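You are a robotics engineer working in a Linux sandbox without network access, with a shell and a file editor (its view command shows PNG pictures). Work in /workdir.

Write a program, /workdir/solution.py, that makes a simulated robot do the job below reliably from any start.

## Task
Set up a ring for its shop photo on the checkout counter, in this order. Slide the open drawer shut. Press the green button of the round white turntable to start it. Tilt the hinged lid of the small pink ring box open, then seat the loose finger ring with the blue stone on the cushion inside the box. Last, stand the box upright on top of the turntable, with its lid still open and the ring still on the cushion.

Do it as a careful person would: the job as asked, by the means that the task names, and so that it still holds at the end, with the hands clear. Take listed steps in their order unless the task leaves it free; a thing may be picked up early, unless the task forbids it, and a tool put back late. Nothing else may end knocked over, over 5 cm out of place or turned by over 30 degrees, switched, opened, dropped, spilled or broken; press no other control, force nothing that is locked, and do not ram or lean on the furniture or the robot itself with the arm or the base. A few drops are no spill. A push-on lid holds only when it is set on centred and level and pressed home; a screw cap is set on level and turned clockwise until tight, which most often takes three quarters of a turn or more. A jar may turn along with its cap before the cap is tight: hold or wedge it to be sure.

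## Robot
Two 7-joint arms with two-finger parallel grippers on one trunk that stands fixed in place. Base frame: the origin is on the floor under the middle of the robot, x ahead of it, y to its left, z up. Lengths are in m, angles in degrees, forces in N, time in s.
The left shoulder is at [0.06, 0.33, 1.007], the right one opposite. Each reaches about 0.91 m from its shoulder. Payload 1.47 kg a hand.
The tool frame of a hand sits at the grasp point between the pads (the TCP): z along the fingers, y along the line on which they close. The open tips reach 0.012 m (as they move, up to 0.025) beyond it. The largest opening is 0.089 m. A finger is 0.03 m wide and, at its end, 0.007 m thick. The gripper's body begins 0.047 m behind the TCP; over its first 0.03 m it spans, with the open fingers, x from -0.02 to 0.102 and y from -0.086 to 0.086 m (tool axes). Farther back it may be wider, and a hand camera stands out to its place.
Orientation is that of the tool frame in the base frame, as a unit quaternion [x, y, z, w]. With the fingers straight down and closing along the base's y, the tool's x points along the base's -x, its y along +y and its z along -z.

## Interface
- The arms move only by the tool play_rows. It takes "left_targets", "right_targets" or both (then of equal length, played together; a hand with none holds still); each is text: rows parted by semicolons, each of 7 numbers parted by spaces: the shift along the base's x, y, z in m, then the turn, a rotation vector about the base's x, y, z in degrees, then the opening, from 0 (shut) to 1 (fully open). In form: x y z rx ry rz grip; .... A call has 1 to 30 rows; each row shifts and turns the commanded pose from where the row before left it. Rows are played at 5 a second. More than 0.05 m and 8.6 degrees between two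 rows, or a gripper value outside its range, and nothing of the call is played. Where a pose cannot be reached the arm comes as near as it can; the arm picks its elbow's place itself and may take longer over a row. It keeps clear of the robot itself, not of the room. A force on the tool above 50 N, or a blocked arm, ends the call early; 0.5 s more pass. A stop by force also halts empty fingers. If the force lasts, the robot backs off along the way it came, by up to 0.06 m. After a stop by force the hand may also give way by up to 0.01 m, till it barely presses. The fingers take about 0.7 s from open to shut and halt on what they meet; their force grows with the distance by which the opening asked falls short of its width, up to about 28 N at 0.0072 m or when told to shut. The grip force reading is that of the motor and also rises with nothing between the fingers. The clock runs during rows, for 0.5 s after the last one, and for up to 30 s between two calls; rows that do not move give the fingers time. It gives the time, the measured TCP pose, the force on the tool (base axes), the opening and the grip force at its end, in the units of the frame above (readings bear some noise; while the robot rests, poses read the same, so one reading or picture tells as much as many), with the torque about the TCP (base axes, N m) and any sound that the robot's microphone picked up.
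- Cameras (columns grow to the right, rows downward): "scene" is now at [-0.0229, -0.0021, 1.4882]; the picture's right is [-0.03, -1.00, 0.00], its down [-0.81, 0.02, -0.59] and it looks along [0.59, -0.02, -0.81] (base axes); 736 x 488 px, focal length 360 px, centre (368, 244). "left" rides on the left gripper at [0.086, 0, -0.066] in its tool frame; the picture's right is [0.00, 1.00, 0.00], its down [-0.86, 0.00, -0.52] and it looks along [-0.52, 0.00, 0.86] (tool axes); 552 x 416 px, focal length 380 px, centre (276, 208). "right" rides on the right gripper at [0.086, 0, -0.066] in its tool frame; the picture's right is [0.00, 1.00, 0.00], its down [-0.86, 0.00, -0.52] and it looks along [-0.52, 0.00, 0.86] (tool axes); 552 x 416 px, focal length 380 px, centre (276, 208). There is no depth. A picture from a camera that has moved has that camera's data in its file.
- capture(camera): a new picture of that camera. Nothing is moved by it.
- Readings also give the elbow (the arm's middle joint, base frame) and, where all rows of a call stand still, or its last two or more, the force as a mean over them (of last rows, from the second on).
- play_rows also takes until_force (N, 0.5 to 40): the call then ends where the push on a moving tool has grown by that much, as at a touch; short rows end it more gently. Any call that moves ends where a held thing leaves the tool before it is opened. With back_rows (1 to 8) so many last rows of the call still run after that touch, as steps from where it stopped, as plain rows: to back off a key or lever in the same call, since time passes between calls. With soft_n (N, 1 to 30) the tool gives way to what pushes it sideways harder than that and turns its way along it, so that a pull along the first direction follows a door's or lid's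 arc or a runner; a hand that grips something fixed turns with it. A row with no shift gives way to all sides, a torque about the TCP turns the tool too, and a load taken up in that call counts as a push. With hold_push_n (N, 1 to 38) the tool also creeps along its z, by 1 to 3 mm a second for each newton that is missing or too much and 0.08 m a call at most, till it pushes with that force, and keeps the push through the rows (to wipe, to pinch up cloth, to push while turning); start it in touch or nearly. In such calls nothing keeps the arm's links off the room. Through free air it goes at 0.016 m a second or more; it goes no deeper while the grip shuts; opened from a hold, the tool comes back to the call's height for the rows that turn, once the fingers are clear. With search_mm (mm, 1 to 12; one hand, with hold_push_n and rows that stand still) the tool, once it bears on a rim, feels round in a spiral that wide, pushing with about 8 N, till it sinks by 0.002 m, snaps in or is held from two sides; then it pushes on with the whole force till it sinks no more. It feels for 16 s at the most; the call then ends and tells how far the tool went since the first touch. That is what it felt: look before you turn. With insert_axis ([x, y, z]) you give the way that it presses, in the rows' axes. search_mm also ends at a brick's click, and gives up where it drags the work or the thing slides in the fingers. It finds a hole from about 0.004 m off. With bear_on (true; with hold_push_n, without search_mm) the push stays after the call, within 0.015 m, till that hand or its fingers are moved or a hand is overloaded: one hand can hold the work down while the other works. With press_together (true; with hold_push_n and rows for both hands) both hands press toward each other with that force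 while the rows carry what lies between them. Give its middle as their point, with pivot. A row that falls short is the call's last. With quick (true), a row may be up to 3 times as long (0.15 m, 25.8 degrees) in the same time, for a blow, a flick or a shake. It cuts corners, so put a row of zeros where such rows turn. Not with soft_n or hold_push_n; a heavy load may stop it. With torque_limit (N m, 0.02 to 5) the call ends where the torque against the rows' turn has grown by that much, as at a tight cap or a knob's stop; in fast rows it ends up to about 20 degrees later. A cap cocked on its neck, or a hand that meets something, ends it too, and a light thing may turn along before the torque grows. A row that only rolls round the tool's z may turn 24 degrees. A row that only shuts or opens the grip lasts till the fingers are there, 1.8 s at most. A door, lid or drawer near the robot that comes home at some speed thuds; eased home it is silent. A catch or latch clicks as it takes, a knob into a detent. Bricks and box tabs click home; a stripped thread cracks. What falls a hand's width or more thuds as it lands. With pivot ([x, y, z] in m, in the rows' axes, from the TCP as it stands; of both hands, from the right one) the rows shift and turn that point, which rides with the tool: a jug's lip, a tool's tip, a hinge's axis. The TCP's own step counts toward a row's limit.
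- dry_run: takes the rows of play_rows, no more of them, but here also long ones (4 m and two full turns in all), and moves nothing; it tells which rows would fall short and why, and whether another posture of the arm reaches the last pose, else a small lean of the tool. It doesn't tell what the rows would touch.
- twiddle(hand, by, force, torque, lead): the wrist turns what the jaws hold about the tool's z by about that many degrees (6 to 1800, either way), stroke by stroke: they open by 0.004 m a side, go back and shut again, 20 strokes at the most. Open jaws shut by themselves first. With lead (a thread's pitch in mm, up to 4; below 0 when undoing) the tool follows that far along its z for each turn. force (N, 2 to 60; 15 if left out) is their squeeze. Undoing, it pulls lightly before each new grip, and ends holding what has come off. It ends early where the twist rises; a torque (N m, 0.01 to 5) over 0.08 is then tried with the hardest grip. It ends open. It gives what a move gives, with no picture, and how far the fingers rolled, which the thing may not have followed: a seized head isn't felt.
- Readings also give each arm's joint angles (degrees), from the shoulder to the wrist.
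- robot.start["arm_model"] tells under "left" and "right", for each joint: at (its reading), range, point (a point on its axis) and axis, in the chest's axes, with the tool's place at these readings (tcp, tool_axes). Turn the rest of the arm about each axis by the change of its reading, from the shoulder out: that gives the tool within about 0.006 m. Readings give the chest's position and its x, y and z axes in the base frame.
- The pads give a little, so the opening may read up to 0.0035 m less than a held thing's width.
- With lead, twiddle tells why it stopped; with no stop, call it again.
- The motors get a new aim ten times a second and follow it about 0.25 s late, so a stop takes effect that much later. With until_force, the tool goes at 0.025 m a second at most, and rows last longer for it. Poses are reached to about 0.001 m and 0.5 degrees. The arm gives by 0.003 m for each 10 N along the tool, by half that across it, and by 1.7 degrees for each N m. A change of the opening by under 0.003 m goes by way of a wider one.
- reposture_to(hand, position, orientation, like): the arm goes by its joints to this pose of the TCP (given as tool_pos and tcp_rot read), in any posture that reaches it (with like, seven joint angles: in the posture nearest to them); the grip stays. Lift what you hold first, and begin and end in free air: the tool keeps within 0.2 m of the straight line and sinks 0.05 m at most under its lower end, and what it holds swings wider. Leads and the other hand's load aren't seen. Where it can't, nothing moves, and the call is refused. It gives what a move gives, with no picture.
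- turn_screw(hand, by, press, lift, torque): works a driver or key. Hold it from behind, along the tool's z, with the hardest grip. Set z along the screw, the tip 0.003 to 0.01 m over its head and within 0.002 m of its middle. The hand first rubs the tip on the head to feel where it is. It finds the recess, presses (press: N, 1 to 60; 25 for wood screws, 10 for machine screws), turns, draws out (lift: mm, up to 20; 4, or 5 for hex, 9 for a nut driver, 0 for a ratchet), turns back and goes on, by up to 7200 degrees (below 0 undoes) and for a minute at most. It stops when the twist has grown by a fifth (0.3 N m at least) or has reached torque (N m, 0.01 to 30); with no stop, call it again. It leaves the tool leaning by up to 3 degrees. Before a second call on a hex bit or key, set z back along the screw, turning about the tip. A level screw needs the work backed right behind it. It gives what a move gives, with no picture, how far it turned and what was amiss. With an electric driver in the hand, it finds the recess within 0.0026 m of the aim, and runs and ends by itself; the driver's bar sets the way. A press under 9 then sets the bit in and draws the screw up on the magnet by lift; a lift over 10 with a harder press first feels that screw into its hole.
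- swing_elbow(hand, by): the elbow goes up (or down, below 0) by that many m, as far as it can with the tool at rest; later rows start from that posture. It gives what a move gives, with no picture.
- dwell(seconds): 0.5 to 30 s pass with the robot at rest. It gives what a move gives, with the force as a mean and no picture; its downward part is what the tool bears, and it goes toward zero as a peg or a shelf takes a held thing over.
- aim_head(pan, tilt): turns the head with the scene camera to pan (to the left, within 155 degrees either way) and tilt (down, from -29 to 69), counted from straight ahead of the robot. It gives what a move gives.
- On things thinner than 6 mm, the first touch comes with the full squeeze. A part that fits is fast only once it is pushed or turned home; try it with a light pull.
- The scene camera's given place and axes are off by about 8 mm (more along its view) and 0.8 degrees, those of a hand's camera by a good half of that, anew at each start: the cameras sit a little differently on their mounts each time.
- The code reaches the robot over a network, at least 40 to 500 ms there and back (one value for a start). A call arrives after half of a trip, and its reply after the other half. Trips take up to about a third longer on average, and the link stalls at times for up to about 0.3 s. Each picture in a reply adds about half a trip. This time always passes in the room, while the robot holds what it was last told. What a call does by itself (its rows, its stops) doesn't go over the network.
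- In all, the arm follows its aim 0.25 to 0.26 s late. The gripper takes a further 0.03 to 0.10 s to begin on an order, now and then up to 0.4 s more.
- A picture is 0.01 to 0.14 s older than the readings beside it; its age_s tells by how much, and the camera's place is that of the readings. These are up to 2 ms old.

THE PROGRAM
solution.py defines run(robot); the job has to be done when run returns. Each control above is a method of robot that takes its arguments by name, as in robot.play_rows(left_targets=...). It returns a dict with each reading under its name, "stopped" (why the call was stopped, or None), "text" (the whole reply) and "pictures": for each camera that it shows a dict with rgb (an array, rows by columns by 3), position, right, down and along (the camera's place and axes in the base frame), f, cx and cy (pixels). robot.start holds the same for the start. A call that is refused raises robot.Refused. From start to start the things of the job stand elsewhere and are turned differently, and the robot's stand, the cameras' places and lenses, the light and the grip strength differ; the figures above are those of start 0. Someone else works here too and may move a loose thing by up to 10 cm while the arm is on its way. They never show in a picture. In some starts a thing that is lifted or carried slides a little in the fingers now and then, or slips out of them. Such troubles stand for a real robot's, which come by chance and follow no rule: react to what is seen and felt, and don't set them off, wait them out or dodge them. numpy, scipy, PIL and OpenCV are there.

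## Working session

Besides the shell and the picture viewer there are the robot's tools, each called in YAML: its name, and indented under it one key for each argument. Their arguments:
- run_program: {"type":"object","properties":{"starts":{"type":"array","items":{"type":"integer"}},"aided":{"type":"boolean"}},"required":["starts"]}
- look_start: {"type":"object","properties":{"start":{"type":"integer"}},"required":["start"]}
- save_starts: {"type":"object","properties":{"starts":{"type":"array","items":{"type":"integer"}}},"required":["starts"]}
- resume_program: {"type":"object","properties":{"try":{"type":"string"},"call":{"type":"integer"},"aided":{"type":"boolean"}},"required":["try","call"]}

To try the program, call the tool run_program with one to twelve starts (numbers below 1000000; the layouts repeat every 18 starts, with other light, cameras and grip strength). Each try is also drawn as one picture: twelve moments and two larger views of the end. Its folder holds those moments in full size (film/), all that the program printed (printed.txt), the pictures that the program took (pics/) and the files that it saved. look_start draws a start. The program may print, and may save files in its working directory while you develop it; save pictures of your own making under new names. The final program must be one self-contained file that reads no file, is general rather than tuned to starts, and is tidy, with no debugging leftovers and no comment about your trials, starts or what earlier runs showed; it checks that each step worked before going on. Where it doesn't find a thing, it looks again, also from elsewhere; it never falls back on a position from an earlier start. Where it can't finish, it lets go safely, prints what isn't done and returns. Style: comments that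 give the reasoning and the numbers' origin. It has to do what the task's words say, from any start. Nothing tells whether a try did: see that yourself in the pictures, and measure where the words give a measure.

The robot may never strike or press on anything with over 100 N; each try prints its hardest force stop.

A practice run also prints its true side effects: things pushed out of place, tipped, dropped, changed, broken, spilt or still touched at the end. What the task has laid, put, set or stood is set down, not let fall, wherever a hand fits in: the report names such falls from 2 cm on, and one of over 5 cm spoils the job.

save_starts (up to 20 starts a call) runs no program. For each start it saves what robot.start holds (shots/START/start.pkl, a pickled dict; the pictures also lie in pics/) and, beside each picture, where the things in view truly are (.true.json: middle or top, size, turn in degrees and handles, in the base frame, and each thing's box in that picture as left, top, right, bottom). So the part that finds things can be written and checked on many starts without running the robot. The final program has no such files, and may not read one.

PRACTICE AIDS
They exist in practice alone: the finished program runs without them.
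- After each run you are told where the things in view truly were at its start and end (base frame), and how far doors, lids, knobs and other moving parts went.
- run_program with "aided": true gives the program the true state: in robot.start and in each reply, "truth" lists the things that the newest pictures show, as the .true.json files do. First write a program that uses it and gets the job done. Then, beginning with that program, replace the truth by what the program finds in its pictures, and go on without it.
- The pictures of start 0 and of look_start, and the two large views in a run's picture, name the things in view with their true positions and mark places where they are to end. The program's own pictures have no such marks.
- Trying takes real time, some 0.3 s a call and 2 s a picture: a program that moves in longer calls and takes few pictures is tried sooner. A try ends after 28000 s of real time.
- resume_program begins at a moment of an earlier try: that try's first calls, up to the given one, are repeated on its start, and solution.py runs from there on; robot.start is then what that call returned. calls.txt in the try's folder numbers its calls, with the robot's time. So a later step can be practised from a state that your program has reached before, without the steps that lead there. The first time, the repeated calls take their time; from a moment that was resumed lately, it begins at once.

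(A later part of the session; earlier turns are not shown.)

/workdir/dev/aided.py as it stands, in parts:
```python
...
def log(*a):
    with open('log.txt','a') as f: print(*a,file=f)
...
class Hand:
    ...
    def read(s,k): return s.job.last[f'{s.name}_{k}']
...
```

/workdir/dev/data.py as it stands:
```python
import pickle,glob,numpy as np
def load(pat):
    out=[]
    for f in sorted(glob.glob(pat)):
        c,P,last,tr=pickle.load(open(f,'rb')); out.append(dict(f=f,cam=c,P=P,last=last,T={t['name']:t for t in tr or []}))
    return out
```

View /workdir/pics/m.png

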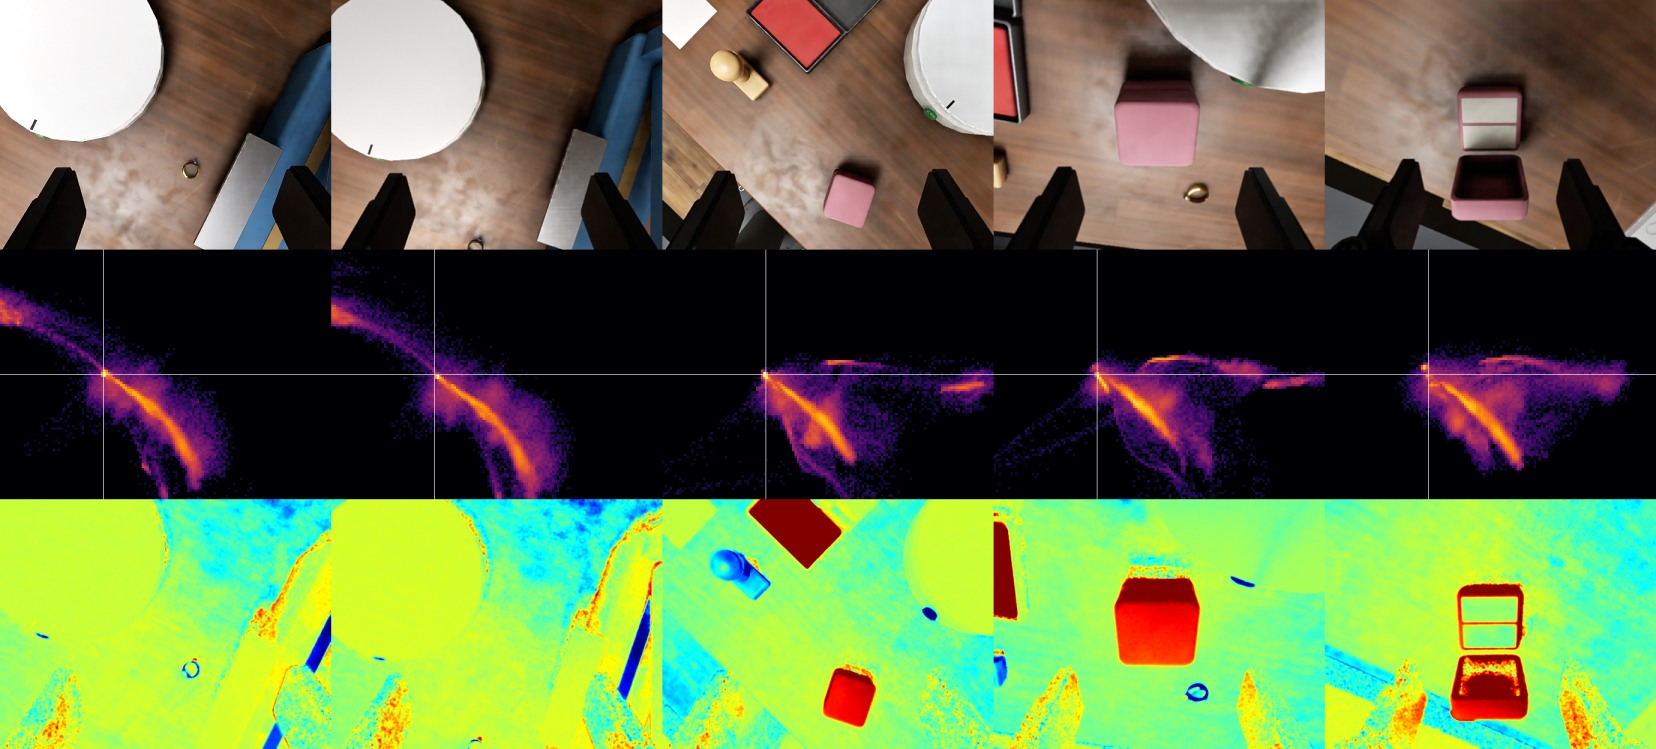

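```bash
cd /workdir; cat > dev/cal.py <<'E'
import sys; sys.path.insert(0,'dev')
from data import *; import cv2
from scipy.spatial.transform import Rotation as Rot
from scipy.optimize import least_squares
def pinkmask(rgb):
    im=cv2.GaussianBlur(rgb.astype('f4'),(0,0),0.8)+10
    a=np.log(im[...,0]/im[...,1]); b=np.log(im[...,2]/im[...,1]); pk=b+0.75*a; pk-=np.median(pk)
    return cv2.morphologyEx((pk>0.2).astype('u1'),cv2.MORPH_OPEN,np.ones((3,3)))
def corners(c,front,lid,r,H,z0):
    f=np.array([np.cos(front),np.sin(front),0]); s=np.array([-f[1],f[0],0]); U=np.array([0,0,1.]); o=np.array([c[0],c[1],z0]); out=[]
    for y in(-.025+r,.025-r):
        for x in(-.026+r,.026-r):
            for z in(r,.022-r): out.append(o+f*x+s*y+U*z)
        for a in(r,.052-r):
            for b in(r,H-r): out.append(o-f*.026+U*.023+s*y+f*(a*np.cos(lid)-b*np.sin(lid))+U*(a*np.sin(lid)+b*np.cos(lid)))
    return np.array(out)
obs=[]; runs=['007_start1','008_start11','008_start6','008_start16','008_start10']
ang=np.linspace(0,2*np.pi,48,endpoint=False); dirs=np.stack([np.cos(ang),np.sin(ang)],1)
for k,r in enumerate(runs):
    for d in load(f'runs/{r}/v*.pkl'):
        n=d['f'].split('_')[-1][:-4]
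        if n not in('box','boxnear','boxset','half','open','open45','look0','look1','carryhover') or 'ring box' not in d['T']: continue
        P=d['P']; t=d['T']['ring box']; A=np.array([P['right'],P['down'],P['along']]); lid=d['T']['pink ring box lid']['now']
        C=corners(t['centre'],np.radians(t['yaw']-90),np.radians(lid),0,.024,.86); q=(C-P['position'])@A.T; uv=q[:,:2]/q[:,2:]*P['f']+[P['cx'],P['cy']]
        if uv.min()<20 or uv[:,0].max()>530 or uv[:,1].max()>395 or (uv[:,1].max()>260 and (uv[:,0].min()<150 or uv[:,0].max()>410)): continue
        roi=np.zeros((416,552),'u1'); cv2.fillConvexPoly(roi,cv2.convexHull(uv.astype('i4')),1); roi=cv2.dilate(roi,np.ones((45,45)))
        m=pinkmask(P['rgb'])*roi; ys,xs=np.nonzero(m); pts=np.stack([xs+.5-P['cx'],ys+.5-P['cy']],1); h=(pts@dirs.T).max(0)+.3
        N=np.column_stack([dirs,-h/P['f']]); N/=np.linalg.norm(N,axis=1)[:,None]
        obs.append((k,n,P,A,N,t,lid))
def res(x,each=False):
    out=[]
    for k,n,P,A,N,t,lid in obs:
        e=x[2+6*k:8+6*k]; A2=Rot.from_rotvec(e[3:]).as_matrix().T@A; pos=P['position']+e[:3]@A
        C=corners(t['centre'],np.radians(t['yaw']-90),np.radians(lid),x[0],x[1],.86)
        out.append(((((C-pos)@A2.T)@N.T).max(0)+x[0])*1000)
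    if each: return out
    return np.concatenate(out+[x[2:].reshape(-1,6)[:,3:].ravel()/0.008*1.0])
s=least_squares(res,[.004,.024]+[0]*6*len(runs),loss='soft_l1',f_scale=0.4,x_scale=.001)
print(s.x[:2]); E=s.x[2:].reshape(-1,6); print(np.column_stack([E[:,:3]*1000,np.degrees(E[:,3:])]).round(2))
print([(o[0],o[1],round(np.sqrt((r**2).mean()),2)) for o,r in zip(obs,res(s.x,True))])
pickle.dump(dict(zip(runs,E)),open('dev/cams.pkl','wb'))
E
python3 dev/cal.py | sed 's/np.float64//g'
```

```text
[0.00562098 0.01841002]
[[-5.27  5.05  9.67 -0.04 -0.06 -0.1 ]
 [-2.93 -2.63 -4.48 -0.42  0.14 -0.13]
 [ 0.51  3.39  0.99  0.09 -0.13 -0.21]
 [-1.13  2.86  8.58  0.27  0.07 -0.38]
 [-1.75  2.44  1.12  0.01  0.21  0.18]]
[(0, 'box', (0.25)), (0, 'boxnear', (0.89)), (0, 'boxset', (1.28)), (0, 'open45', (0.33)), (0, 'open', (0.45)), (0, 'carryhover', (0.27)), (1, 'look0', (3.17)), (1, 'box', (0.18)), (1, 'boxnear', (1.67)), (1, 'boxset', (4.59)), (1, 'half', (0.75)), (1, 'open45', (0.38)), (1, 'open', (0.47)), (1, 'carryhover', (0.44)), (2, 'look0', (0.72)), (2, 'box', (0.33)), (2, 'boxnear', (1.94)), (2, 'boxset', (1.78)), (2, 'half', (0.38)), (2, 'open45', (0.56)), (2, 'open', (1.0)), (2, 'carryhover', (0.41)), (3, 'look1', (0.46)), (3, 'box', (0.34)), (3, 'boxnear', (0.57)), (3, 'boxset', (2.54)), (3, 'half', (0.44)), (3, 'open45', (0.39)), (3, 'open', (0.37)), (3, 'carryhover', (0.33)), (4, 'look0', (0.55)), (4, 'look1', (2.16)), (4, 'box', (0.23)), (4, 'boxnear', (3.59)), (4, 'boxset', (3.25)), (4, 'half', (0.45)), (4, 'open45', (0.42)), (4, 'open', (0.3)), (4, 'carryhover', (0.36))]
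```

```bash
cd /workdir; cat > dev/t1.py <<'E'
exec(open('dev/cal.py').read())
tiles=[]
for o,r in sorted(zip(obs,res(s.x,True)),key=lambda z:-(z[1]**2).mean())[:6]:
    k,n,P,A,N,t,lid=o; e=E[k]; A2=Rot.from_rotvec(e[3:]).as_matrix().T@A; pos=P['position']+e[:3]@A
    C=corners(t['centre'],np.radians(t['yaw']-90),np.radians(lid),0,s.x[1],.86); q=(C-pos)@A2.T; uv=q[:,:2]/q[:,2:]*P['f']+[P['cx'],P['cy']]
    im=(255*(P['rgb'][:,:,::-1]/255.)**.55).astype('u1').copy(); m=pinkmask(P['rgb']); im2=im.copy(); im2[m>0]=(255,0,255)
    cv2.polylines(im2,[cv2.convexHull(uv.astype('i4'))],True,(0,255,0))
    c=uv.mean(0).astype(int); tiles.append(np.vstack([cv2.getRectSubPix(i,(240,240),(float(c[0]),float(c[1]))) for i in(im,im2)]))
cv2.imwrite('pics/m.png',np.hstack(tiles))
E
python3 dev/t1.py >/dev/null
```

```text
(no output)
```

View /workdir/pics/m.png

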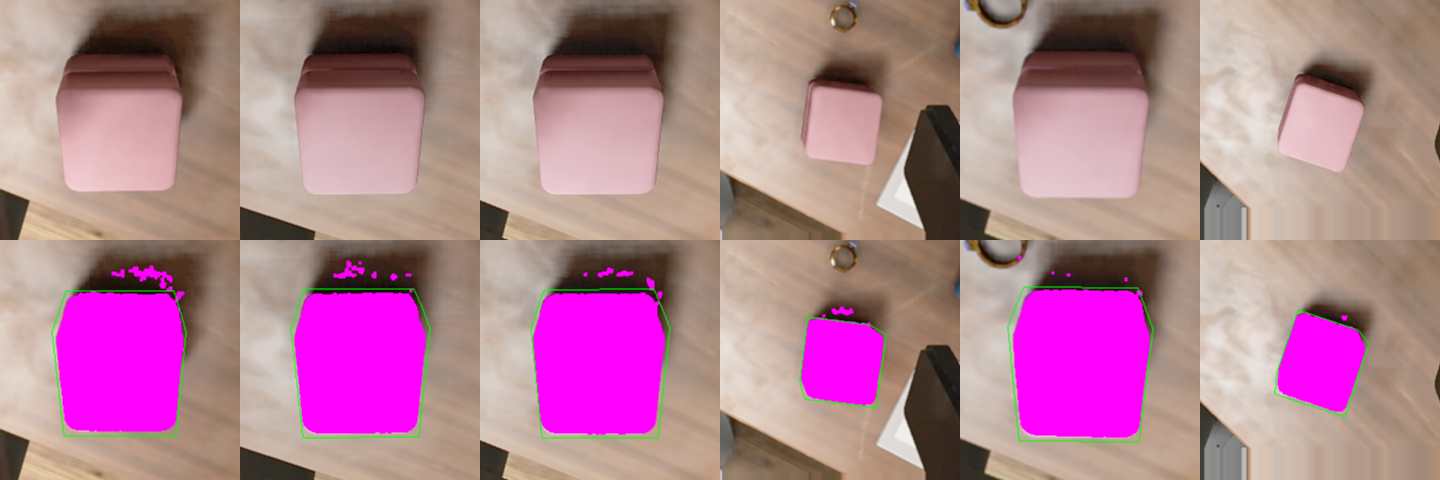

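```bash
cd /workdir; sed -i 's/(0,0),0.8)+10/(0,0),0.8)+30/; s/(pk>0.2)/(pk>0.17)/' dev/cal.py; cat > dev/t2.py <<'E'
exec(open('dev/cal.py').read())
from scipy.ndimage import map_coordinates
def outline(x,w,sg):
    xf,zt,yo,xp,zp,yi=x
    L=lambda a,b,n:np.linspace(a,b,n)
    e=[L([xf,w/2+yo-.001,zt],[xf,w/2+.0025,zt],8),L([xf,w/2+yo,zt-.002],[xf,w/2+yo,zt-.014],14),L([.011,w/2+yi,zp],[-.010,w/2+yi,zp],14),L([-xp,w/2+yi,zp-.004],[-xp,w/2+yi,zp-.014],8)]
    return [q*[1,sg,1] for q in e]
data=[]
for k,r in enumerate(runs):
    for d in load(f'runs/{r}/v*look?.pkl')+load(f'runs/{r}/v*_button.pkl'):
        P=d['P']; A=np.array([P['right'],P['down'],P['along']]); e=E[k]; A2=Rot.from_rotvec(e[3:]).as_matrix().T@A; pos=P['position']+e[:3]@A
        R=Rot.from_quat(d['last']['right_tcp_rot']).as_matrix(); p=np.array(d['last']['right_tool_pos'])
        g=np.log(cv2.GaussianBlur(P['rgb'].max(2).astype('f4'),(0,0),1.2)+30)
        data.append((k,g,A2@R,A2@(p-pos),d['last']['right_width']))
def score(x,sel):
    t=0
    for k,g,M,o,w in data:
        if k not in sel: continue
        for sg in(-1,1):
            for j,q in enumerate(outline(x,w,sg)):
                c=q@M.T+o; uv=c[:,:2]/c[:,2:]*379.6+[275.5,207.5]; tn=uv[-1]-uv[0]; n=np.array([-tn[1],tn[0]])/np.hypot(*tn)*sg*(1 if j!=1 else -1)
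                t+=(map_coordinates(g,(uv+n*1.5).T[::-1],order=1)-map_coordinates(g,(uv-n*1.5).T[::-1],order=1)).sum()
    return t
from scipy.optimize import minimize
for sel in [[0],[1],[2],[3],[4]]:
    x=np.array([.016,.012,.007,.015,.011,0])
    for it in range(3):
        for i in (1,2,5,4,3):
            c=[x+np.eye(6)[i]*d for d in np.arange(-.003,.0031,.0001)]; x=max(c,key=lambda y:score(y,sel))
    print(sel,(x*1000).round(1),round(score(x,sel)))
E
python3 dev/t2.py | sed 's/np.float64//g' | cut -c1-900
```

```text
[0.00587686 0.01841923]
[[-5.23  4.05  9.66 -0.31 -0.04  0.02]
 [-2.9  -2.45 -4.4  -0.32  0.16 -0.03]
 [ 0.55  2.44  0.57 -0.13 -0.11 -0.12]
 [-1.01  2.24  8.49  0.15  0.05 -0.3 ]
 [-1.9   2.    0.91 -0.03  0.3   0.21]]
[(0, 'box', (0.37)), (0, 'boxnear', (0.71)), (0, 'boxset', (0.25)), (0, 'open45', (0.3)), (0, 'open', (0.26)), (0, 'carryhover', (0.29)), (1, 'look0', (0.5)), (1, 'box', (0.22)), (1, 'boxnear', (1.6)), (1, 'boxset', (3.17)), (1, 'half', (0.62)), (1, 'open45', (0.33)), (1, 'open', (0.29)), (1, 'carryhover', (0.37)), (2, 'look0', (0.46)), (2, 'box', (0.27)), (2, 'boxnear', (0.6)), (2, 'boxset', (0.53)), (2, 'half', (0.34)), (2, 'open45', (0.61)), (2, 'open', (0.5)), (2, 'carryhover', (0.35)), (3, 'look1', (0.49)), (3, 'box', (0.28)), (3, 'boxnear', (0.44)), (3, 'boxset', (0.44)), (3, 'half', (0.47)), (3, 'open45', (0.34)), (3, 'open', (0.34)), (3, 'carryhover', (0.24)), (4, 'look0', (0.37)), (4, 'look1', (0.34)), (4, 'box', (0.27)), (4, 'boxnear', (0.21)), (4, 'boxset', (0.3)), (4, 'half', (0.47)), (4, 'open45', (0.33)), (4, 'open', (0.25)), (4, 'carryhover', (0.18))]
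[0] [16.   9.7  6.2 14.1 11.4 -0.3] 244
[1] [16.  10.5  6.5 13.  11.1 -0.4] 250
[2] [16.   9.4  5.9 14.2 11.6 -0.2] 223
[3] [16.  10.   6.3 12.7 10.9 -0.7] 180
[4] [16.  10.4  6.4 13.7 11.4 -0.2] 248/workdir/dev/t2.py:21: RuntimeWarning: invalid value encountered in divide
  c=q@M.T+o; uv=c[:,:2]/c[:,2:]*379.6+[275.5,207.5]; tn=uv[-1]-uv[0]; n=np.array([-tn[1],tn[0]])/np.hypot(*tn)*sg*(1 if j!=1 else -1)
```

```bash
cd /workdir && ls . dev runs && cat dev/aided.py
```

```text
.:
dev
pics
runs
shots
solution.py
start0

dev:
aided.py
base.py
cal.py
cams.pkl
data.py
e1.py
e2.py
e3.py
e4.py
mont.py
t1.py
t2.py

runs:
002_start1
003_start0
004_start0
005_start0
006_start0
007_start1
008_start10
008_start11
008_start16
008_start6
import numpy as np, cv2, pickle
from scipy.spatial.transform import Rotation
UP=np.array([0,0,1.]); COUNTER=0.86; FULL=0.0888
def log(*a):
    with open('log.txt','a') as f: print(*a,file=f)
def wrap(a): return (a+180)%360-180
def level(deg): return np.array([np.cos(np.radians(deg)),np.sin(np.radians(deg)),0.])
def axes(heading,tilt):
    h=level(heading); s,c=np.sin(np.radians(tilt)),np.cos(np.radians(tilt))
    x,z=c*h+s*UP,s*h-c*UP
    return np.column_stack([x,np.cross(z,x),z])
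def tip_reach(w): return np.sqrt(0.055**2-(w/2-0.009)**2)-0.030
def tcp_for(tip,heading,tilt,w): return np.asarray(tip)-axes(heading,tilt)[:,2]*tip_reach(w)
def at(p,z): return np.array([p[0],p[1],z])
class Hand:
    def __init__(s,job,name):
        s.job,s.name=job,name; s.shoulder=np.array([0.06,0.33 if name=='left' else -0.33,1.007]); s.opening=FULL
        j7=job.last[name+'_joint angles'][6]
        s.heading=s.bearing(s.measured()[0])+(j7 if name=='left' else -j7); s.sync()
    def read(s,k): return s.job.last[f'{s.name}_{k}']
    def measured(s): return np.array(s.read('tool_pos')),Rotation.from_quat(s.read('tcp_rot')).as_matrix()
    def stretch(s,p,h,t):
        z=axes(h,t)[:,2]; d=p-0.247*z-s.shoulder; a=d@z
        return np.hypot(np.sqrt(d@d-a*a)-0.076,a)
    def bearing(s,p): return np.degrees(np.arctan2(p[1]-s.shoulder[1],p[0]-s.shoulder[0]))
    def sync(s):
        s.pos,s.rot=s.measured()
        s.heading+=wrap(np.degrees(np.arctan2(s.rot[0,1],-s.rot[1,1]))-s.heading)
        s.tilt=np.degrees(np.arctan2(s.rot[2,0],-s.rot[2,2]))
    def play(s,poses,**k):
        for i in range(0,len(poses),30):
            rows=[]
            for p,h,t in poses[i:i+30]:
                R=axes(h,t); rows.append([*(p-s.pos),*Rotation.from_matrix(R@s.rot.T).as_rotvec(degrees=True),min(1,s.opening/FULL)])
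                s.pos,s.rot,s.heading,s.tilt=np.array(p),R,h,t
            o=s.job.note(s.job.robot.play_rows(**{s.name+'_targets':'; '.join(' '.join(f'{v:.5f}' for v in r) for r in rows)},**k))
            m,R=s.measured()
            log(s.name,o['time'],m.round(4),f'h{s.heading:.0f} t{s.tilt:.0f} err',((m-s.pos)*1000).round(1),round(np.degrees(Rotation.from_matrix(R@s.rot.T).magnitude()),1),'F',s.read('wrist_force'),'w',s.read('width'),np.round(s.read('joint angles')).astype(int),o['stopped'] or '')
            if o['stopped']: s.sync(); return o['stopped']
    def move(s,p,heading=None,tilt=None,speed=0.2,turn=36,rest=1,**k):
        p=np.asarray(p,float); b=s.bearing(p)
        heading=s.heading if heading is None else b+wrap(heading-b); tilt=s.tilt if tilt is None else tilt
        dur=max(np.linalg.norm(p-s.pos)/speed,np.hypot(heading-s.heading,tilt-s.tilt)/turn)
        n=int(np.ceil(dur*5))+2; w=np.minimum(np.minimum(np.arange(1,n+1),np.arange(n,0,-1))/3,1); f=np.cumsum(w)/w.sum()
        poses=[(s.pos+a*(p-s.pos),s.heading+a*(heading-s.heading),s.tilt+a*(tilt-s.tilt)) for a in f]
        return s.play(poses+[poses[-1]]*rest,**k)
    def grip(s,w):
        s.opening=w; s.play([(s.pos,s.heading,s.tilt)]); return s.read('width')
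    def snap(s,name): return s.job.snap(s.name,name)
    def above(s,target,height,heading,name,tilt=31):
        R=axes(heading,tilt); along=R@np.array([-0.517,0,0.856])
        s.move(at(target,COUNTER)-along*height-R@np.array([0.086,0,-0.066]),heading,tilt,rest=3); return s.snap(name)
class Job:
    def __init__(s,robot):
        s.robot=robot; s.truth={}; s.note(robot.start); s.n=0; s.L,s.R=Hand(s,'left'),Hand(s,'right')
    def note(s,o):
        if 'left_tool_pos' in o: s.last=o
        for t in o.get('truth') or []: s.truth[t['name']]=t
        return o
    def snap(s,c,name):
        o=s.note(s.robot.capture(camera=c)); P=o['pictures'][c]; s.n+=1
        cv2.imwrite(f'v{s.n:02d}_{name}.png',P['rgb'][:,:,::-1])
        pickle.dump((c,P,{k:v for k,v in s.last.items() if k not in('pictures','text','truth','arm_model')},o.get('truth')),open(f'v{s.n:02d}_{name}.pkl','wb'))
        t=s.truth; l=t['pink ring box lid']; x=t['ring box']; r=t.get('blue solitaire ring',{})
        log('  #',name,'lid',l['now'],'box',x['centre'],x['yaw'],x['tilt'],'ring',r.get('centre'),r.get('yaw'),r.get('tilt'),'plate',t.get('photo turntable plate',{}).get('now'),'drawer',t['earring cards drawer']['now'])
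        return P
    def box(s): x=s.truth['ring box']; return np.array(x['centre']),x['yaw']-90
def stroke(J,H,hinge,front,lid0,lid1,t0,ab):
    f=level(front)
    def tcp(lid):
        s,c=np.sin(np.radians(lid)),np.cos(np.radians(lid))
        return tcp_for(hinge+f*(ab[0]*c-ab[1]*s)+UP*(ab[0]*s+ab[1]*c),front,t0+lid-lid0,0.05)
    H.move(tcp(lid0),front,t0,speed=0.08,rest=2); H.grip(0.056); H.grip(0)
    zero=np.array(J.note(J.robot.dwell(seconds=0.6))['right_mean force'])
    dz=-0.003; H.move(tcp(lid0)+UP*dz); n=int(np.ceil((lid1-lid0)/12.5)); dx=0
    for k in range(n):
        poses=[]
        for j in range(1,5):
            lid=lid0+(lid1-lid0)*(k+j/4)/n; dx+=0.0003
            poses.append((tcp(lid)+UP*dz+f*dx,front,t0+lid-lid0))
        H.play(poses+[poses[-1]]*3); F=np.array(H.read('mean force'))-zero; log('   F',F.round(1),dz)
        if k==0 and lid0==0: J.snap('right','peek')
        dz+=np.clip((F[2]-5)*0.0004,-0.0015,0.0015)
    H.move(H.measured()[0]); H.grip(0.07)
    return hinge+f*dx,tcp(lid1)+f*dx
def run(robot):
    J=Job(robot); L,R=J.L,J.R
    L.move([0.25,0.5,1.15],-60,0); R.move([0.25,-0.42,1.15],90,0)
    J.note(robot.aim_head(pan=3,tilt=50)); J.snap('scene','survey')
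    tt=np.array(J.truth['photo turntable']['top']); hd=np.array(J.truth['earring cards drawer']['handles'][0])
    # drawer
    R.opening=0; tip=np.array([hd[0]-0.012,hd[1]-0.11,0.785])
    R.move(tcp_for(at(tip,0.95),180,-10,0),180,-10); pass
    R.move(tcp_for(tip,180,-10,0),speed=0.1,until_force=None) if 0 else R.move(tcp_for(tip,180,-10,0),speed=0.1)
    log(R.move(tcp_for(tip+[0.10,0,0],180,-35,0),180,-35,speed=0.06,until_force=20))
    log(R.move(R.pos+[0.1,0,0],speed=0.025,until_force=15)); log('face',R.measured()[0]+R.rot@[-0.015,0,0.025],'handle',hd,R.read('wrist_force'))
    R.move(R.pos+[-0.05,0,0]); R.move(at(R.pos,1.02),180,0); J.snap('scene','shut')
    R.opening=FULL
    for k,d in enumerate([(-0.22,-0.10),(-0.2,0.08),(-0.02,-0.13)]):
        p=tt+[*d,0]; R.above(p,0.30,R.bearing(p),f'look{k}')
    R.above(tt+[-0.10,0,0],0.24,0,'button',tilt=45)
    # button
    btn=np.array(J.truth['photo turntable button']['handles'][0]); R.opening=0
    p=btn+[-0.015,0,0.001]-axes(0,25)@[0.015,0,0.025]
    R.move(p+UP*0.08,0,25); R.move(p,speed=0.1,rest=2)
    log(R.move(p+[0.025,0,0],speed=0.012,until_force=6),R.measured()[0]+R.rot@[0.015,0,0.025],btn,R.read('wrist_force'),J.last['text'][:200])
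    R.move(p); R.move(p+UP*0.08); R.opening=FULL
    R.above(tt+[-0.02,0,0],0.3,R.bearing(tt),'tt1'); log(J.last['time'])
    # box
    c,front=J.box(); ring=np.array(J.truth['blue solitaire ring']['centre'])
    spot=max([tt+[-0.25,dy,0] for dy in(-0.06,0.04)],key=lambda p:min(0.09,np.linalg.norm((p-ring)[:2]))); F=30
    R.above(c,0.2,R.bearing(c),'box'); c,front=J.box()
    b=R.bearing(c); h=min([front+90*k for k in range(4)],key=lambda h:max(abs(wrap(h-b)),abs(wrap(h+F-front-b))))
    R.opening=0.075; R.move(at(c,0.96),h,0,rest=2); R.snap('boxnear'); c,front=J.box()
    R.move(at(c,0.897),speed=0.08,rest=2); R.snap('boxat'); print('width',R.grip(0),wrap(h-front))
    R.move(at(c,0.912)); R.move(at(spot,0.912),h+F-front,speed=0.1); R.snap('boxheld'); log(R.move(at(spot,0.89),speed=0.02,until_force=3)); R.grip(0.075)
    R.move(at(spot,0.96)); R.move(at(spot,0.96),F,0,rest=2); R.snap('boxset'); c,front=J.box(); front=F+wrap(front-F)
    hinge=at(c,0.883)-level(front)*0.026
    t0=next(t for t in range(-22,10,2) if R.stretch(at(c,0.912),front,t)<0.615); print('t0',t0)
    hinge,_=stroke(J,R,hinge,front,0,58,t0,(0.018,0.008))
    R.move(R.pos+UP*0.06,front,10,rest=2); R.snap('half'); lid=J.truth['pink ring box lid']['now']; print('half',lid)
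    hinge,p=stroke(J,R,hinge,front,lid,97,max(t0,-10),(0.014,0.008))
    R.move(p+UP*0.07); R.snap('open45'); R.above(hinge+level(front)*0.02,0.2,front,'open',tilt=10)
    # ring
    R.move(at(R.pos,1.02)); R.above(ring,0.22,R.bearing(ring),'ring'); t=J.truth['blue solitaire ring']; ring=np.array(t['centre'])
    h,t=(90,0) if ring[1]-tt[1]<-0.16 else (R.bearing(ring),10 if ring[0]>0.7 else 0)
    R.opening=0.04; R.move(at(ring,0.97),h,t,rest=2); R.snap('ringhover'); ring=np.array(J.truth['blue solitaire ring']['centre'])
    p=tcp_for(at(ring,0.86)+level(h)*0.0008*t,h,t,0.04); R.move(p+UP*0.012,speed=0.1,rest=2); R.snap('ringnear')
    log(R.move(p-UP*0.006,speed=0.012,until_force=3),'tips',R.measured()[0]+R.rot@[-0.015,0,tip_reach(0.04)],R.read('wrist_force'))
    R.move(R.pos+UP*0.002); print('ringwidth',R.grip(0),R.read('wrist_force')); z=R.pos[2]
    R.move(at(R.pos,0.975),speed=0.1); R.snap('ringheld'); c,front=J.box()
    R.move(at(c+level(front)*0.002,0.975),front,0,speed=0.12,rest=2); R.snap('ringover')
    R.move(at(R.pos,z+0.032),speed=0.08); log(R.move(at(R.pos,z+0.015),speed=0.012,until_force=3),R.pos[2]-z)
    R.move(R.pos+UP*0.0005); R.grip(0.034); R.move(at(R.pos,0.98),speed=0.08,rest=2); R.snap('seated')
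    # carry
    c,front=J.box(); f=level(front); hinge=at(c,0.883)-f*0.026
    ct=next(t for t in range(14,60,2) if R.stretch(tcp_for(at(tt,0.96)-f*0.036,front,t,0.05),front,t)<0.615); print('carry tilt',ct)
    p=tcp_for(hinge-f*0.010+UP*0.014,front,ct,0.05); R.opening=0.075
    R.move(p+UP*0.07,front,ct,rest=2); R.snap('carryhover'); R.move(p,speed=0.08,rest=2); R.grip(0.056); print('lidwidth',R.grip(0)); R.snap('carrygrip')
    R.move(p+UP*0.065,speed=0.06); R.snap('carried'); q=at(tt+(p-c),p[2]+0.065); R.move(q,speed=0.08,rest=2); R.snap('overplate')
    log(R.move(q-UP*0.025,speed=0.012,until_force=2.5),R.pos[2]-p[2]); R.snap('onplate')
    R.opening=FULL; p=R.pos; R.play([(p+UP*0.0005,front,ct)]*2+[(p+(UP-f*0.4)*d,front,ct) for d in(0.01,0.03,0.06,0.08,0.09,0.09)]); R.snap('done1')
    pass
    R.move([0.3,-0.35,1.15],60,0); J.snap('scene','end')
```

```bash
cd /workdir && cat dev/cal.py dev/t2.py dev/data.py dev/mont.py
```

```text
import sys; sys.path.insert(0,'dev')
from data import *; import cv2
from scipy.spatial.transform import Rotation as Rot
from scipy.optimize import least_squares
def pinkmask(rgb):
    im=cv2.GaussianBlur(rgb.astype('f4'),(0,0),0.8)+30
    a=np.log(im[...,0]/im[...,1]); b=np.log(im[...,2]/im[...,1]); pk=b+0.75*a; pk-=np.median(pk)
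    return cv2.morphologyEx((pk>0.17).astype('u1'),cv2.MORPH_OPEN,np.ones((3,3)))
def corners(c,front,lid,r,H,z0):
    f=np.array([np.cos(front),np.sin(front),0]); s=np.array([-f[1],f[0],0]); U=np.array([0,0,1.]); o=np.array([c[0],c[1],z0]); out=[]
    for y in(-.025+r,.025-r):
        for x in(-.026+r,.026-r):
            for z in(r,.022-r): out.append(o+f*x+s*y+U*z)
        for a in(r,.052-r):
            for b in(r,H-r): out.append(o-f*.026+U*.023+s*y+f*(a*np.cos(lid)-b*np.sin(lid))+U*(a*np.sin(lid)+b*np.cos(lid)))
    return np.array(out)
obs=[]; runs=['007_start1','008_start11','008_start6','008_start16','008_start10']
ang=np.linspace(0,2*np.pi,48,endpoint=False); dirs=np.stack([np.cos(ang),np.sin(ang)],1)
for k,r in enumerate(runs):
    for d in load(f'runs/{r}/v*.pkl'):
        n=d['f'].split('_')[-1][:-4]
        if n not in('box','boxnear','boxset','half','open','open45','look0','look1','carryhover') or 'ring box' not in d['T']: continue
        P=d['P']; t=d['T']['ring box']; A=np.array([P['right'],P['down'],P['along']]); lid=d['T']['pink ring box lid']['now']
        C=corners(t['centre'],np.radians(t['yaw']-90),np.radians(lid),0,.024,.86); q=(C-P['position'])@A.T; uv=q[:,:2]/q[:,2:]*P['f']+[P['cx'],P['cy']]
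        if uv.min()<20 or uv[:,0].max()>530 or uv[:,1].max()>395 or (uv[:,1].max()>260 and (uv[:,0].min()<150 or uv[:,0].max()>410)): continue
        roi=np.zeros((416,552),'u1'); cv2.fillConvexPoly(roi,cv2.convexHull(uv.astype('i4')),1); roi=cv2.dilate(roi,np.ones((45,45)))
        m=pinkmask(P['rgb'])*roi; ys,xs=np.nonzero(m); pts=np.stack([xs+.5-P['cx'],ys+.5-P['cy']],1); h=(pts@dirs.T).max(0)+.3
        N=np.column_stack([dirs,-h/P['f']]); N/=np.linalg.norm(N,axis=1)[:,None]
        obs.append((k,n,P,A,N,t,lid))
def res(x,each=False):
    out=[]
    for k,n,P,A,N,t,lid in obs:
        e=x[2+6*k:8+6*k]; A2=Rot.from_rotvec(e[3:]).as_matrix().T@A; pos=P['position']+e[:3]@A
        C=corners(t['centre'],np.radians(t['yaw']-90),np.radians(lid),x[0],x[1],.86)
        out.append(((((C-pos)@A2.T)@N.T).max(0)+x[0])*1000)
    if each: return out
    return np.concatenate(out+[x[2:].reshape(-1,6)[:,3:].ravel()/0.008*1.0])
s=least_squares(res,[.004,.024]+[0]*6*len(runs),loss='soft_l1',f_scale=0.4,x_scale=.001)
print(s.x[:2]); E=s.x[2:].reshape(-1,6); print(np.column_stack([E[:,:3]*1000,np.degrees(E[:,3:])]).round(2))
print([(o[0],o[1],round(np.sqrt((r**2).mean()),2)) for o,r in zip(obs,res(s.x,True))])
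pickle.dump(dict(zip(runs,E)),open('dev/cams.pkl','wb'))
exec(open('dev/cal.py').read())
from scipy.ndimage import map_coordinates
def outline(x,w,sg):
    xf,zt,yo,xp,zp,yi=x
    L=lambda a,b,n:np.linspace(a,b,n)
    e=[L([xf,w/2+yo-.001,zt],[xf,w/2+.0025,zt],8),L([xf,w/2+yo,zt-.002],[xf,w/2+yo,zt-.014],14),L([.011,w/2+yi,zp],[-.010,w/2+yi,zp],14),L([-xp,w/2+yi,zp-.004],[-xp,w/2+yi,zp-.014],8)]
    return [q*[1,sg,1] for q in e]
data=[]
for k,r in enumerate(runs):
    for d in load(f'runs/{r}/v*look?.pkl')+load(f'runs/{r}/v*_button.pkl'):
        P=d['P']; A=np.array([P['right'],P['down'],P['along']]); e=E[k]; A2=Rot.from_rotvec(e[3:]).as_matrix().T@A; pos=P['position']+e[:3]@A
        R=Rot.from_quat(d['last']['right_tcp_rot']).as_matrix(); p=np.array(d['last']['right_tool_pos'])
        g=np.log(cv2.GaussianBlur(P['rgb'].max(2).astype('f4'),(0,0),1.2)+30)
        data.append((k,g,A2@R,A2@(p-pos),d['last']['right_width']))
def score(x,sel):
    t=0
    for k,g,M,o,w in data:
        if k not in sel: continue
        for sg in(-1,1):
            for j,q in enumerate(outline(x,w,sg)):
                c=q@M.T+o; uv=c[:,:2]/c[:,2:]*379.6+[275.5,207.5]; tn=uv[-1]-uv[0]; n=np.array([-tn[1],tn[0]])/np.hypot(*tn)*sg*(1 if j!=1 else -1)
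                t+=(map_coordinates(g,(uv+n*1.5).T[::-1],order=1)-map_coordinates(g,(uv-n*1.5).T[::-1],order=1)).sum()
    return t
from scipy.optimize import minimize
for sel in [[0],[1],[2],[3],[4]]:
    x=np.array([.016,.012,.007,.015,.011,0])
    for it in range(3):
        for i in (1,2,5,4,3):
            c=[x+np.eye(6)[i]*d for d in np.arange(-.003,.0031,.0001)]; x=max(c,key=lambda y:score(y,sel))
    print(sel,(x*1000).round(1),round(score(x,sel)))
import pickle,glob,numpy as np
def load(pat):
    out=[]
    for f in sorted(glob.glob(pat)):
        c,P,last,tr=pickle.load(open(f,'rb')); out.append(dict(f=f,cam=c,P=P,last=last,T={t['name']:t for t in tr or []}))
    return out
import sys
from PIL import Image, ImageDraw
out,cols,scale=sys.argv[1],int(sys.argv[2]),float(sys.argv[3]); fs=sys.argv[4:]
ims=[Image.open(f).convert('RGB') for f in fs]
ims=[i.resize((int(i.width*scale),int(i.height*scale)),Image.LANCZOS) for i in ims]
w=max(i.width for i in ims);h=max(i.height for i in ims)
W=Image.new('RGB',(w*cols,h*((len(ims)+cols-1)//cols)))
for k,(i,f) in enumerate(zip(ims,fs)):
    ImageDraw.Draw(i).text((3,3),'/'.join(f.split('/')[-3:]),fill=(255,255,0)); W.paste(i,((k%cols)*w,(k//cols)*h))
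W.save(out)
```

```bash
cd /workdir && python3 dev/mont.py pics/m.png 3 0.75 shots/{0,2,5,8,11,16}/pics/000_scene.png && ls runs/008_start16 && cat shots/0/pics/000_scene.true.json | head -c 5000
```

```text
calls.txt
film
film.png
log.txt
pics
printed.txt
solution.py
v01_survey.pkl
v01_survey.png
v02_shut.pkl
v02_shut.png
v03_look0.pkl
v03_look0.png
v04_look1.pkl
v04_look1.png
v05_look2.pkl
v05_look2.png
v06_button.pkl
v06_button.png
v07_tt1.pkl
v07_tt1.png
v08_box.pkl
v08_box.png
v09_boxnear.pkl
v09_boxnear.png
v10_boxat.pkl
v10_boxat.png
v11_boxheld.pkl
v11_boxheld.png
v12_boxset.pkl
v12_boxset.png
v13_peek.pkl
v13_peek.png
v14_half.pkl
v14_half.png
v15_open45.pkl
v15_open45.png
v16_open.pkl
v16_open.png
v17_ring.pkl
v17_ring.png
v18_ringhover.pkl
v18_ringhover.png
v19_ringnear.pkl
v19_ringnear.png
v20_ringheld.pkl
v20_ringheld.png
v21_ringover.pkl
v21_ringover.png
v22_seated.pkl
v22_seated.png
v23_carryhover.pkl
v23_carryhover.png
v24_carrygrip.pkl
v24_carrygrip.png
v25_carried.pkl
v25_carried.png
v26_overplate.pkl
v26_overplate.png
v27_onplate.pkl
v27_onplate.png
v28_done1.pkl
v28_done1.png
v29_end.pkl
v29_end.png
{"time_s": 0.0, "things": [{"name": "earring cards drawer", "centre": [0.512, 0.047, 0.739], "handles": [[0.307, 0.047, 0.762]], "moves": "slides", "axis": [-1.0, 0.0, 0.0], "now": 0.12, "shut_open": [0.0, 0.338], "box": [196, 245, 467, 319]}, {"name": "photo turntable button", "centre": [0.667, 0.05, 0.88], "handles": [[0.665, 0.05, 0.88]], "moves": "slides", "axis": [1.0, 0.0, 0.0], "now": -0.0, "shut_open": [0.0, 0.002], "box": [328, 157, 335, 164]}, {"name": "pink ring box lid", "centre": [0.483, 0.045, 0.895], "handles": [[0.469, 0.067, 0.893]], "moves": "turns", "axis": [0.84, 0.55, 0.0], "pivot": [0.497, 0.023, 0.883], "now": -0.0, "shut_open": [0.0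, 95.0], "box": [317, 200, 348, 227]}, {"name": "blue solitaire ring", "centre": [0.67, -0.126, 0.863], "size": [0.022, 0.026, 0.006], "yaw": -50.0, "tilt": 0, "foot_top_z": [0.86, 0.866]}, {"name": "pink ring box cushion", "top": [0.483, 0.045, 0.882], "size": [0.04, 0.04], "yaw": -147.0}, {"name": "ring box", "centre": [0.483, 0.045, 0.871], "size": [0.05, 0.052, 0.022], "yaw": -147.0, "tilt": 0, "foot_top_z": [0.86, 0.882], "box": [318, 216, 348, 233]}, {"name": "photo turntable", "top": [0.77, 0.05, 0.91], "size": [0.12, 0.12], "yaw": -90.0}, {"name": "rubber stamp", "centre": [0.54, 0.25, 0.899], "size": [0.062, 0.032, 0.078], "yaw": -90.0, "tilt": 0, "foot_top_z": [0.86, 0.938], "handles": [[0.54, 0.25, 0.921]], "box": [229, 180, 259, 211]}, {"name": "earring sleeve", "centre": [0.51, -0.23, 0.862], "size": [0.07, 0.09, 0.004], "yaw": -90.0, "tilt": 0, "foot_top_z": [0.86, 0.863], "box": [435, 194, 470, 225]}, {"name": "blank gift card", "centre": [0.54, 0.39, 0.86], "size": [0.1, 0.07, 0.001], "yaw": -90.0, "tilt": 0, "foot_top_z": [0.86, 0.861], "box": [158, 196, 209, 221]}, {"name": "ink pad", "centre": [0.67, 0.25, 0.868], "size": [0.11, 0.144, 0.016], "yaw": -90.0, "tilt": 0, "foot_top_z": [0.86, 0.876], "box": [224, 146, 277, 189]}, {"name": "stud earring card", "centre": [0.4, 0.202, 0.742], "size": [0.05, 0.032, 0.064], "yaw": -90.0, "tilt": 0, "foot_top_z": [0.71, 0.774], "box": [256, 275, 284, 288]}, {"name": "kite earring card", "centre": [0.47, 0.202, 0.742], "size": [0.05, 0.032, 0.064], "yaw": -90.0, "tilt": 0, "foot_top_z": [0.71, 0.774], "box": [261, 252, 286, 271]}, {"name": "two-bead earring card", "centre": [0.4, 0.264, 0.742], "size": [0.05, 0.032, 0.064], "yaw": -90.0, "tilt": 0, "foot_top_z": [0.71, 0.774], "box": [229, 276, 259, 289]}, {"name":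 "flower earring card", "centre": [0.4, 0.14, 0.742], "size": [0.05, 0.032, 0.064], "yaw": -90.0, "tilt": 0, "foot_top_z": [0.71, 0.774], "box": [284, 274, 309, 287]}, {"name": "earring sleeve", "centre": [0.51, -0.33, 0.862], "size": [0.07, 0.09, 0.004], "yaw": -90.0, "tilt": 0, "foot_top_z": [0.86, 0.863], "box": [475, 193, 514, 223]}]}
```

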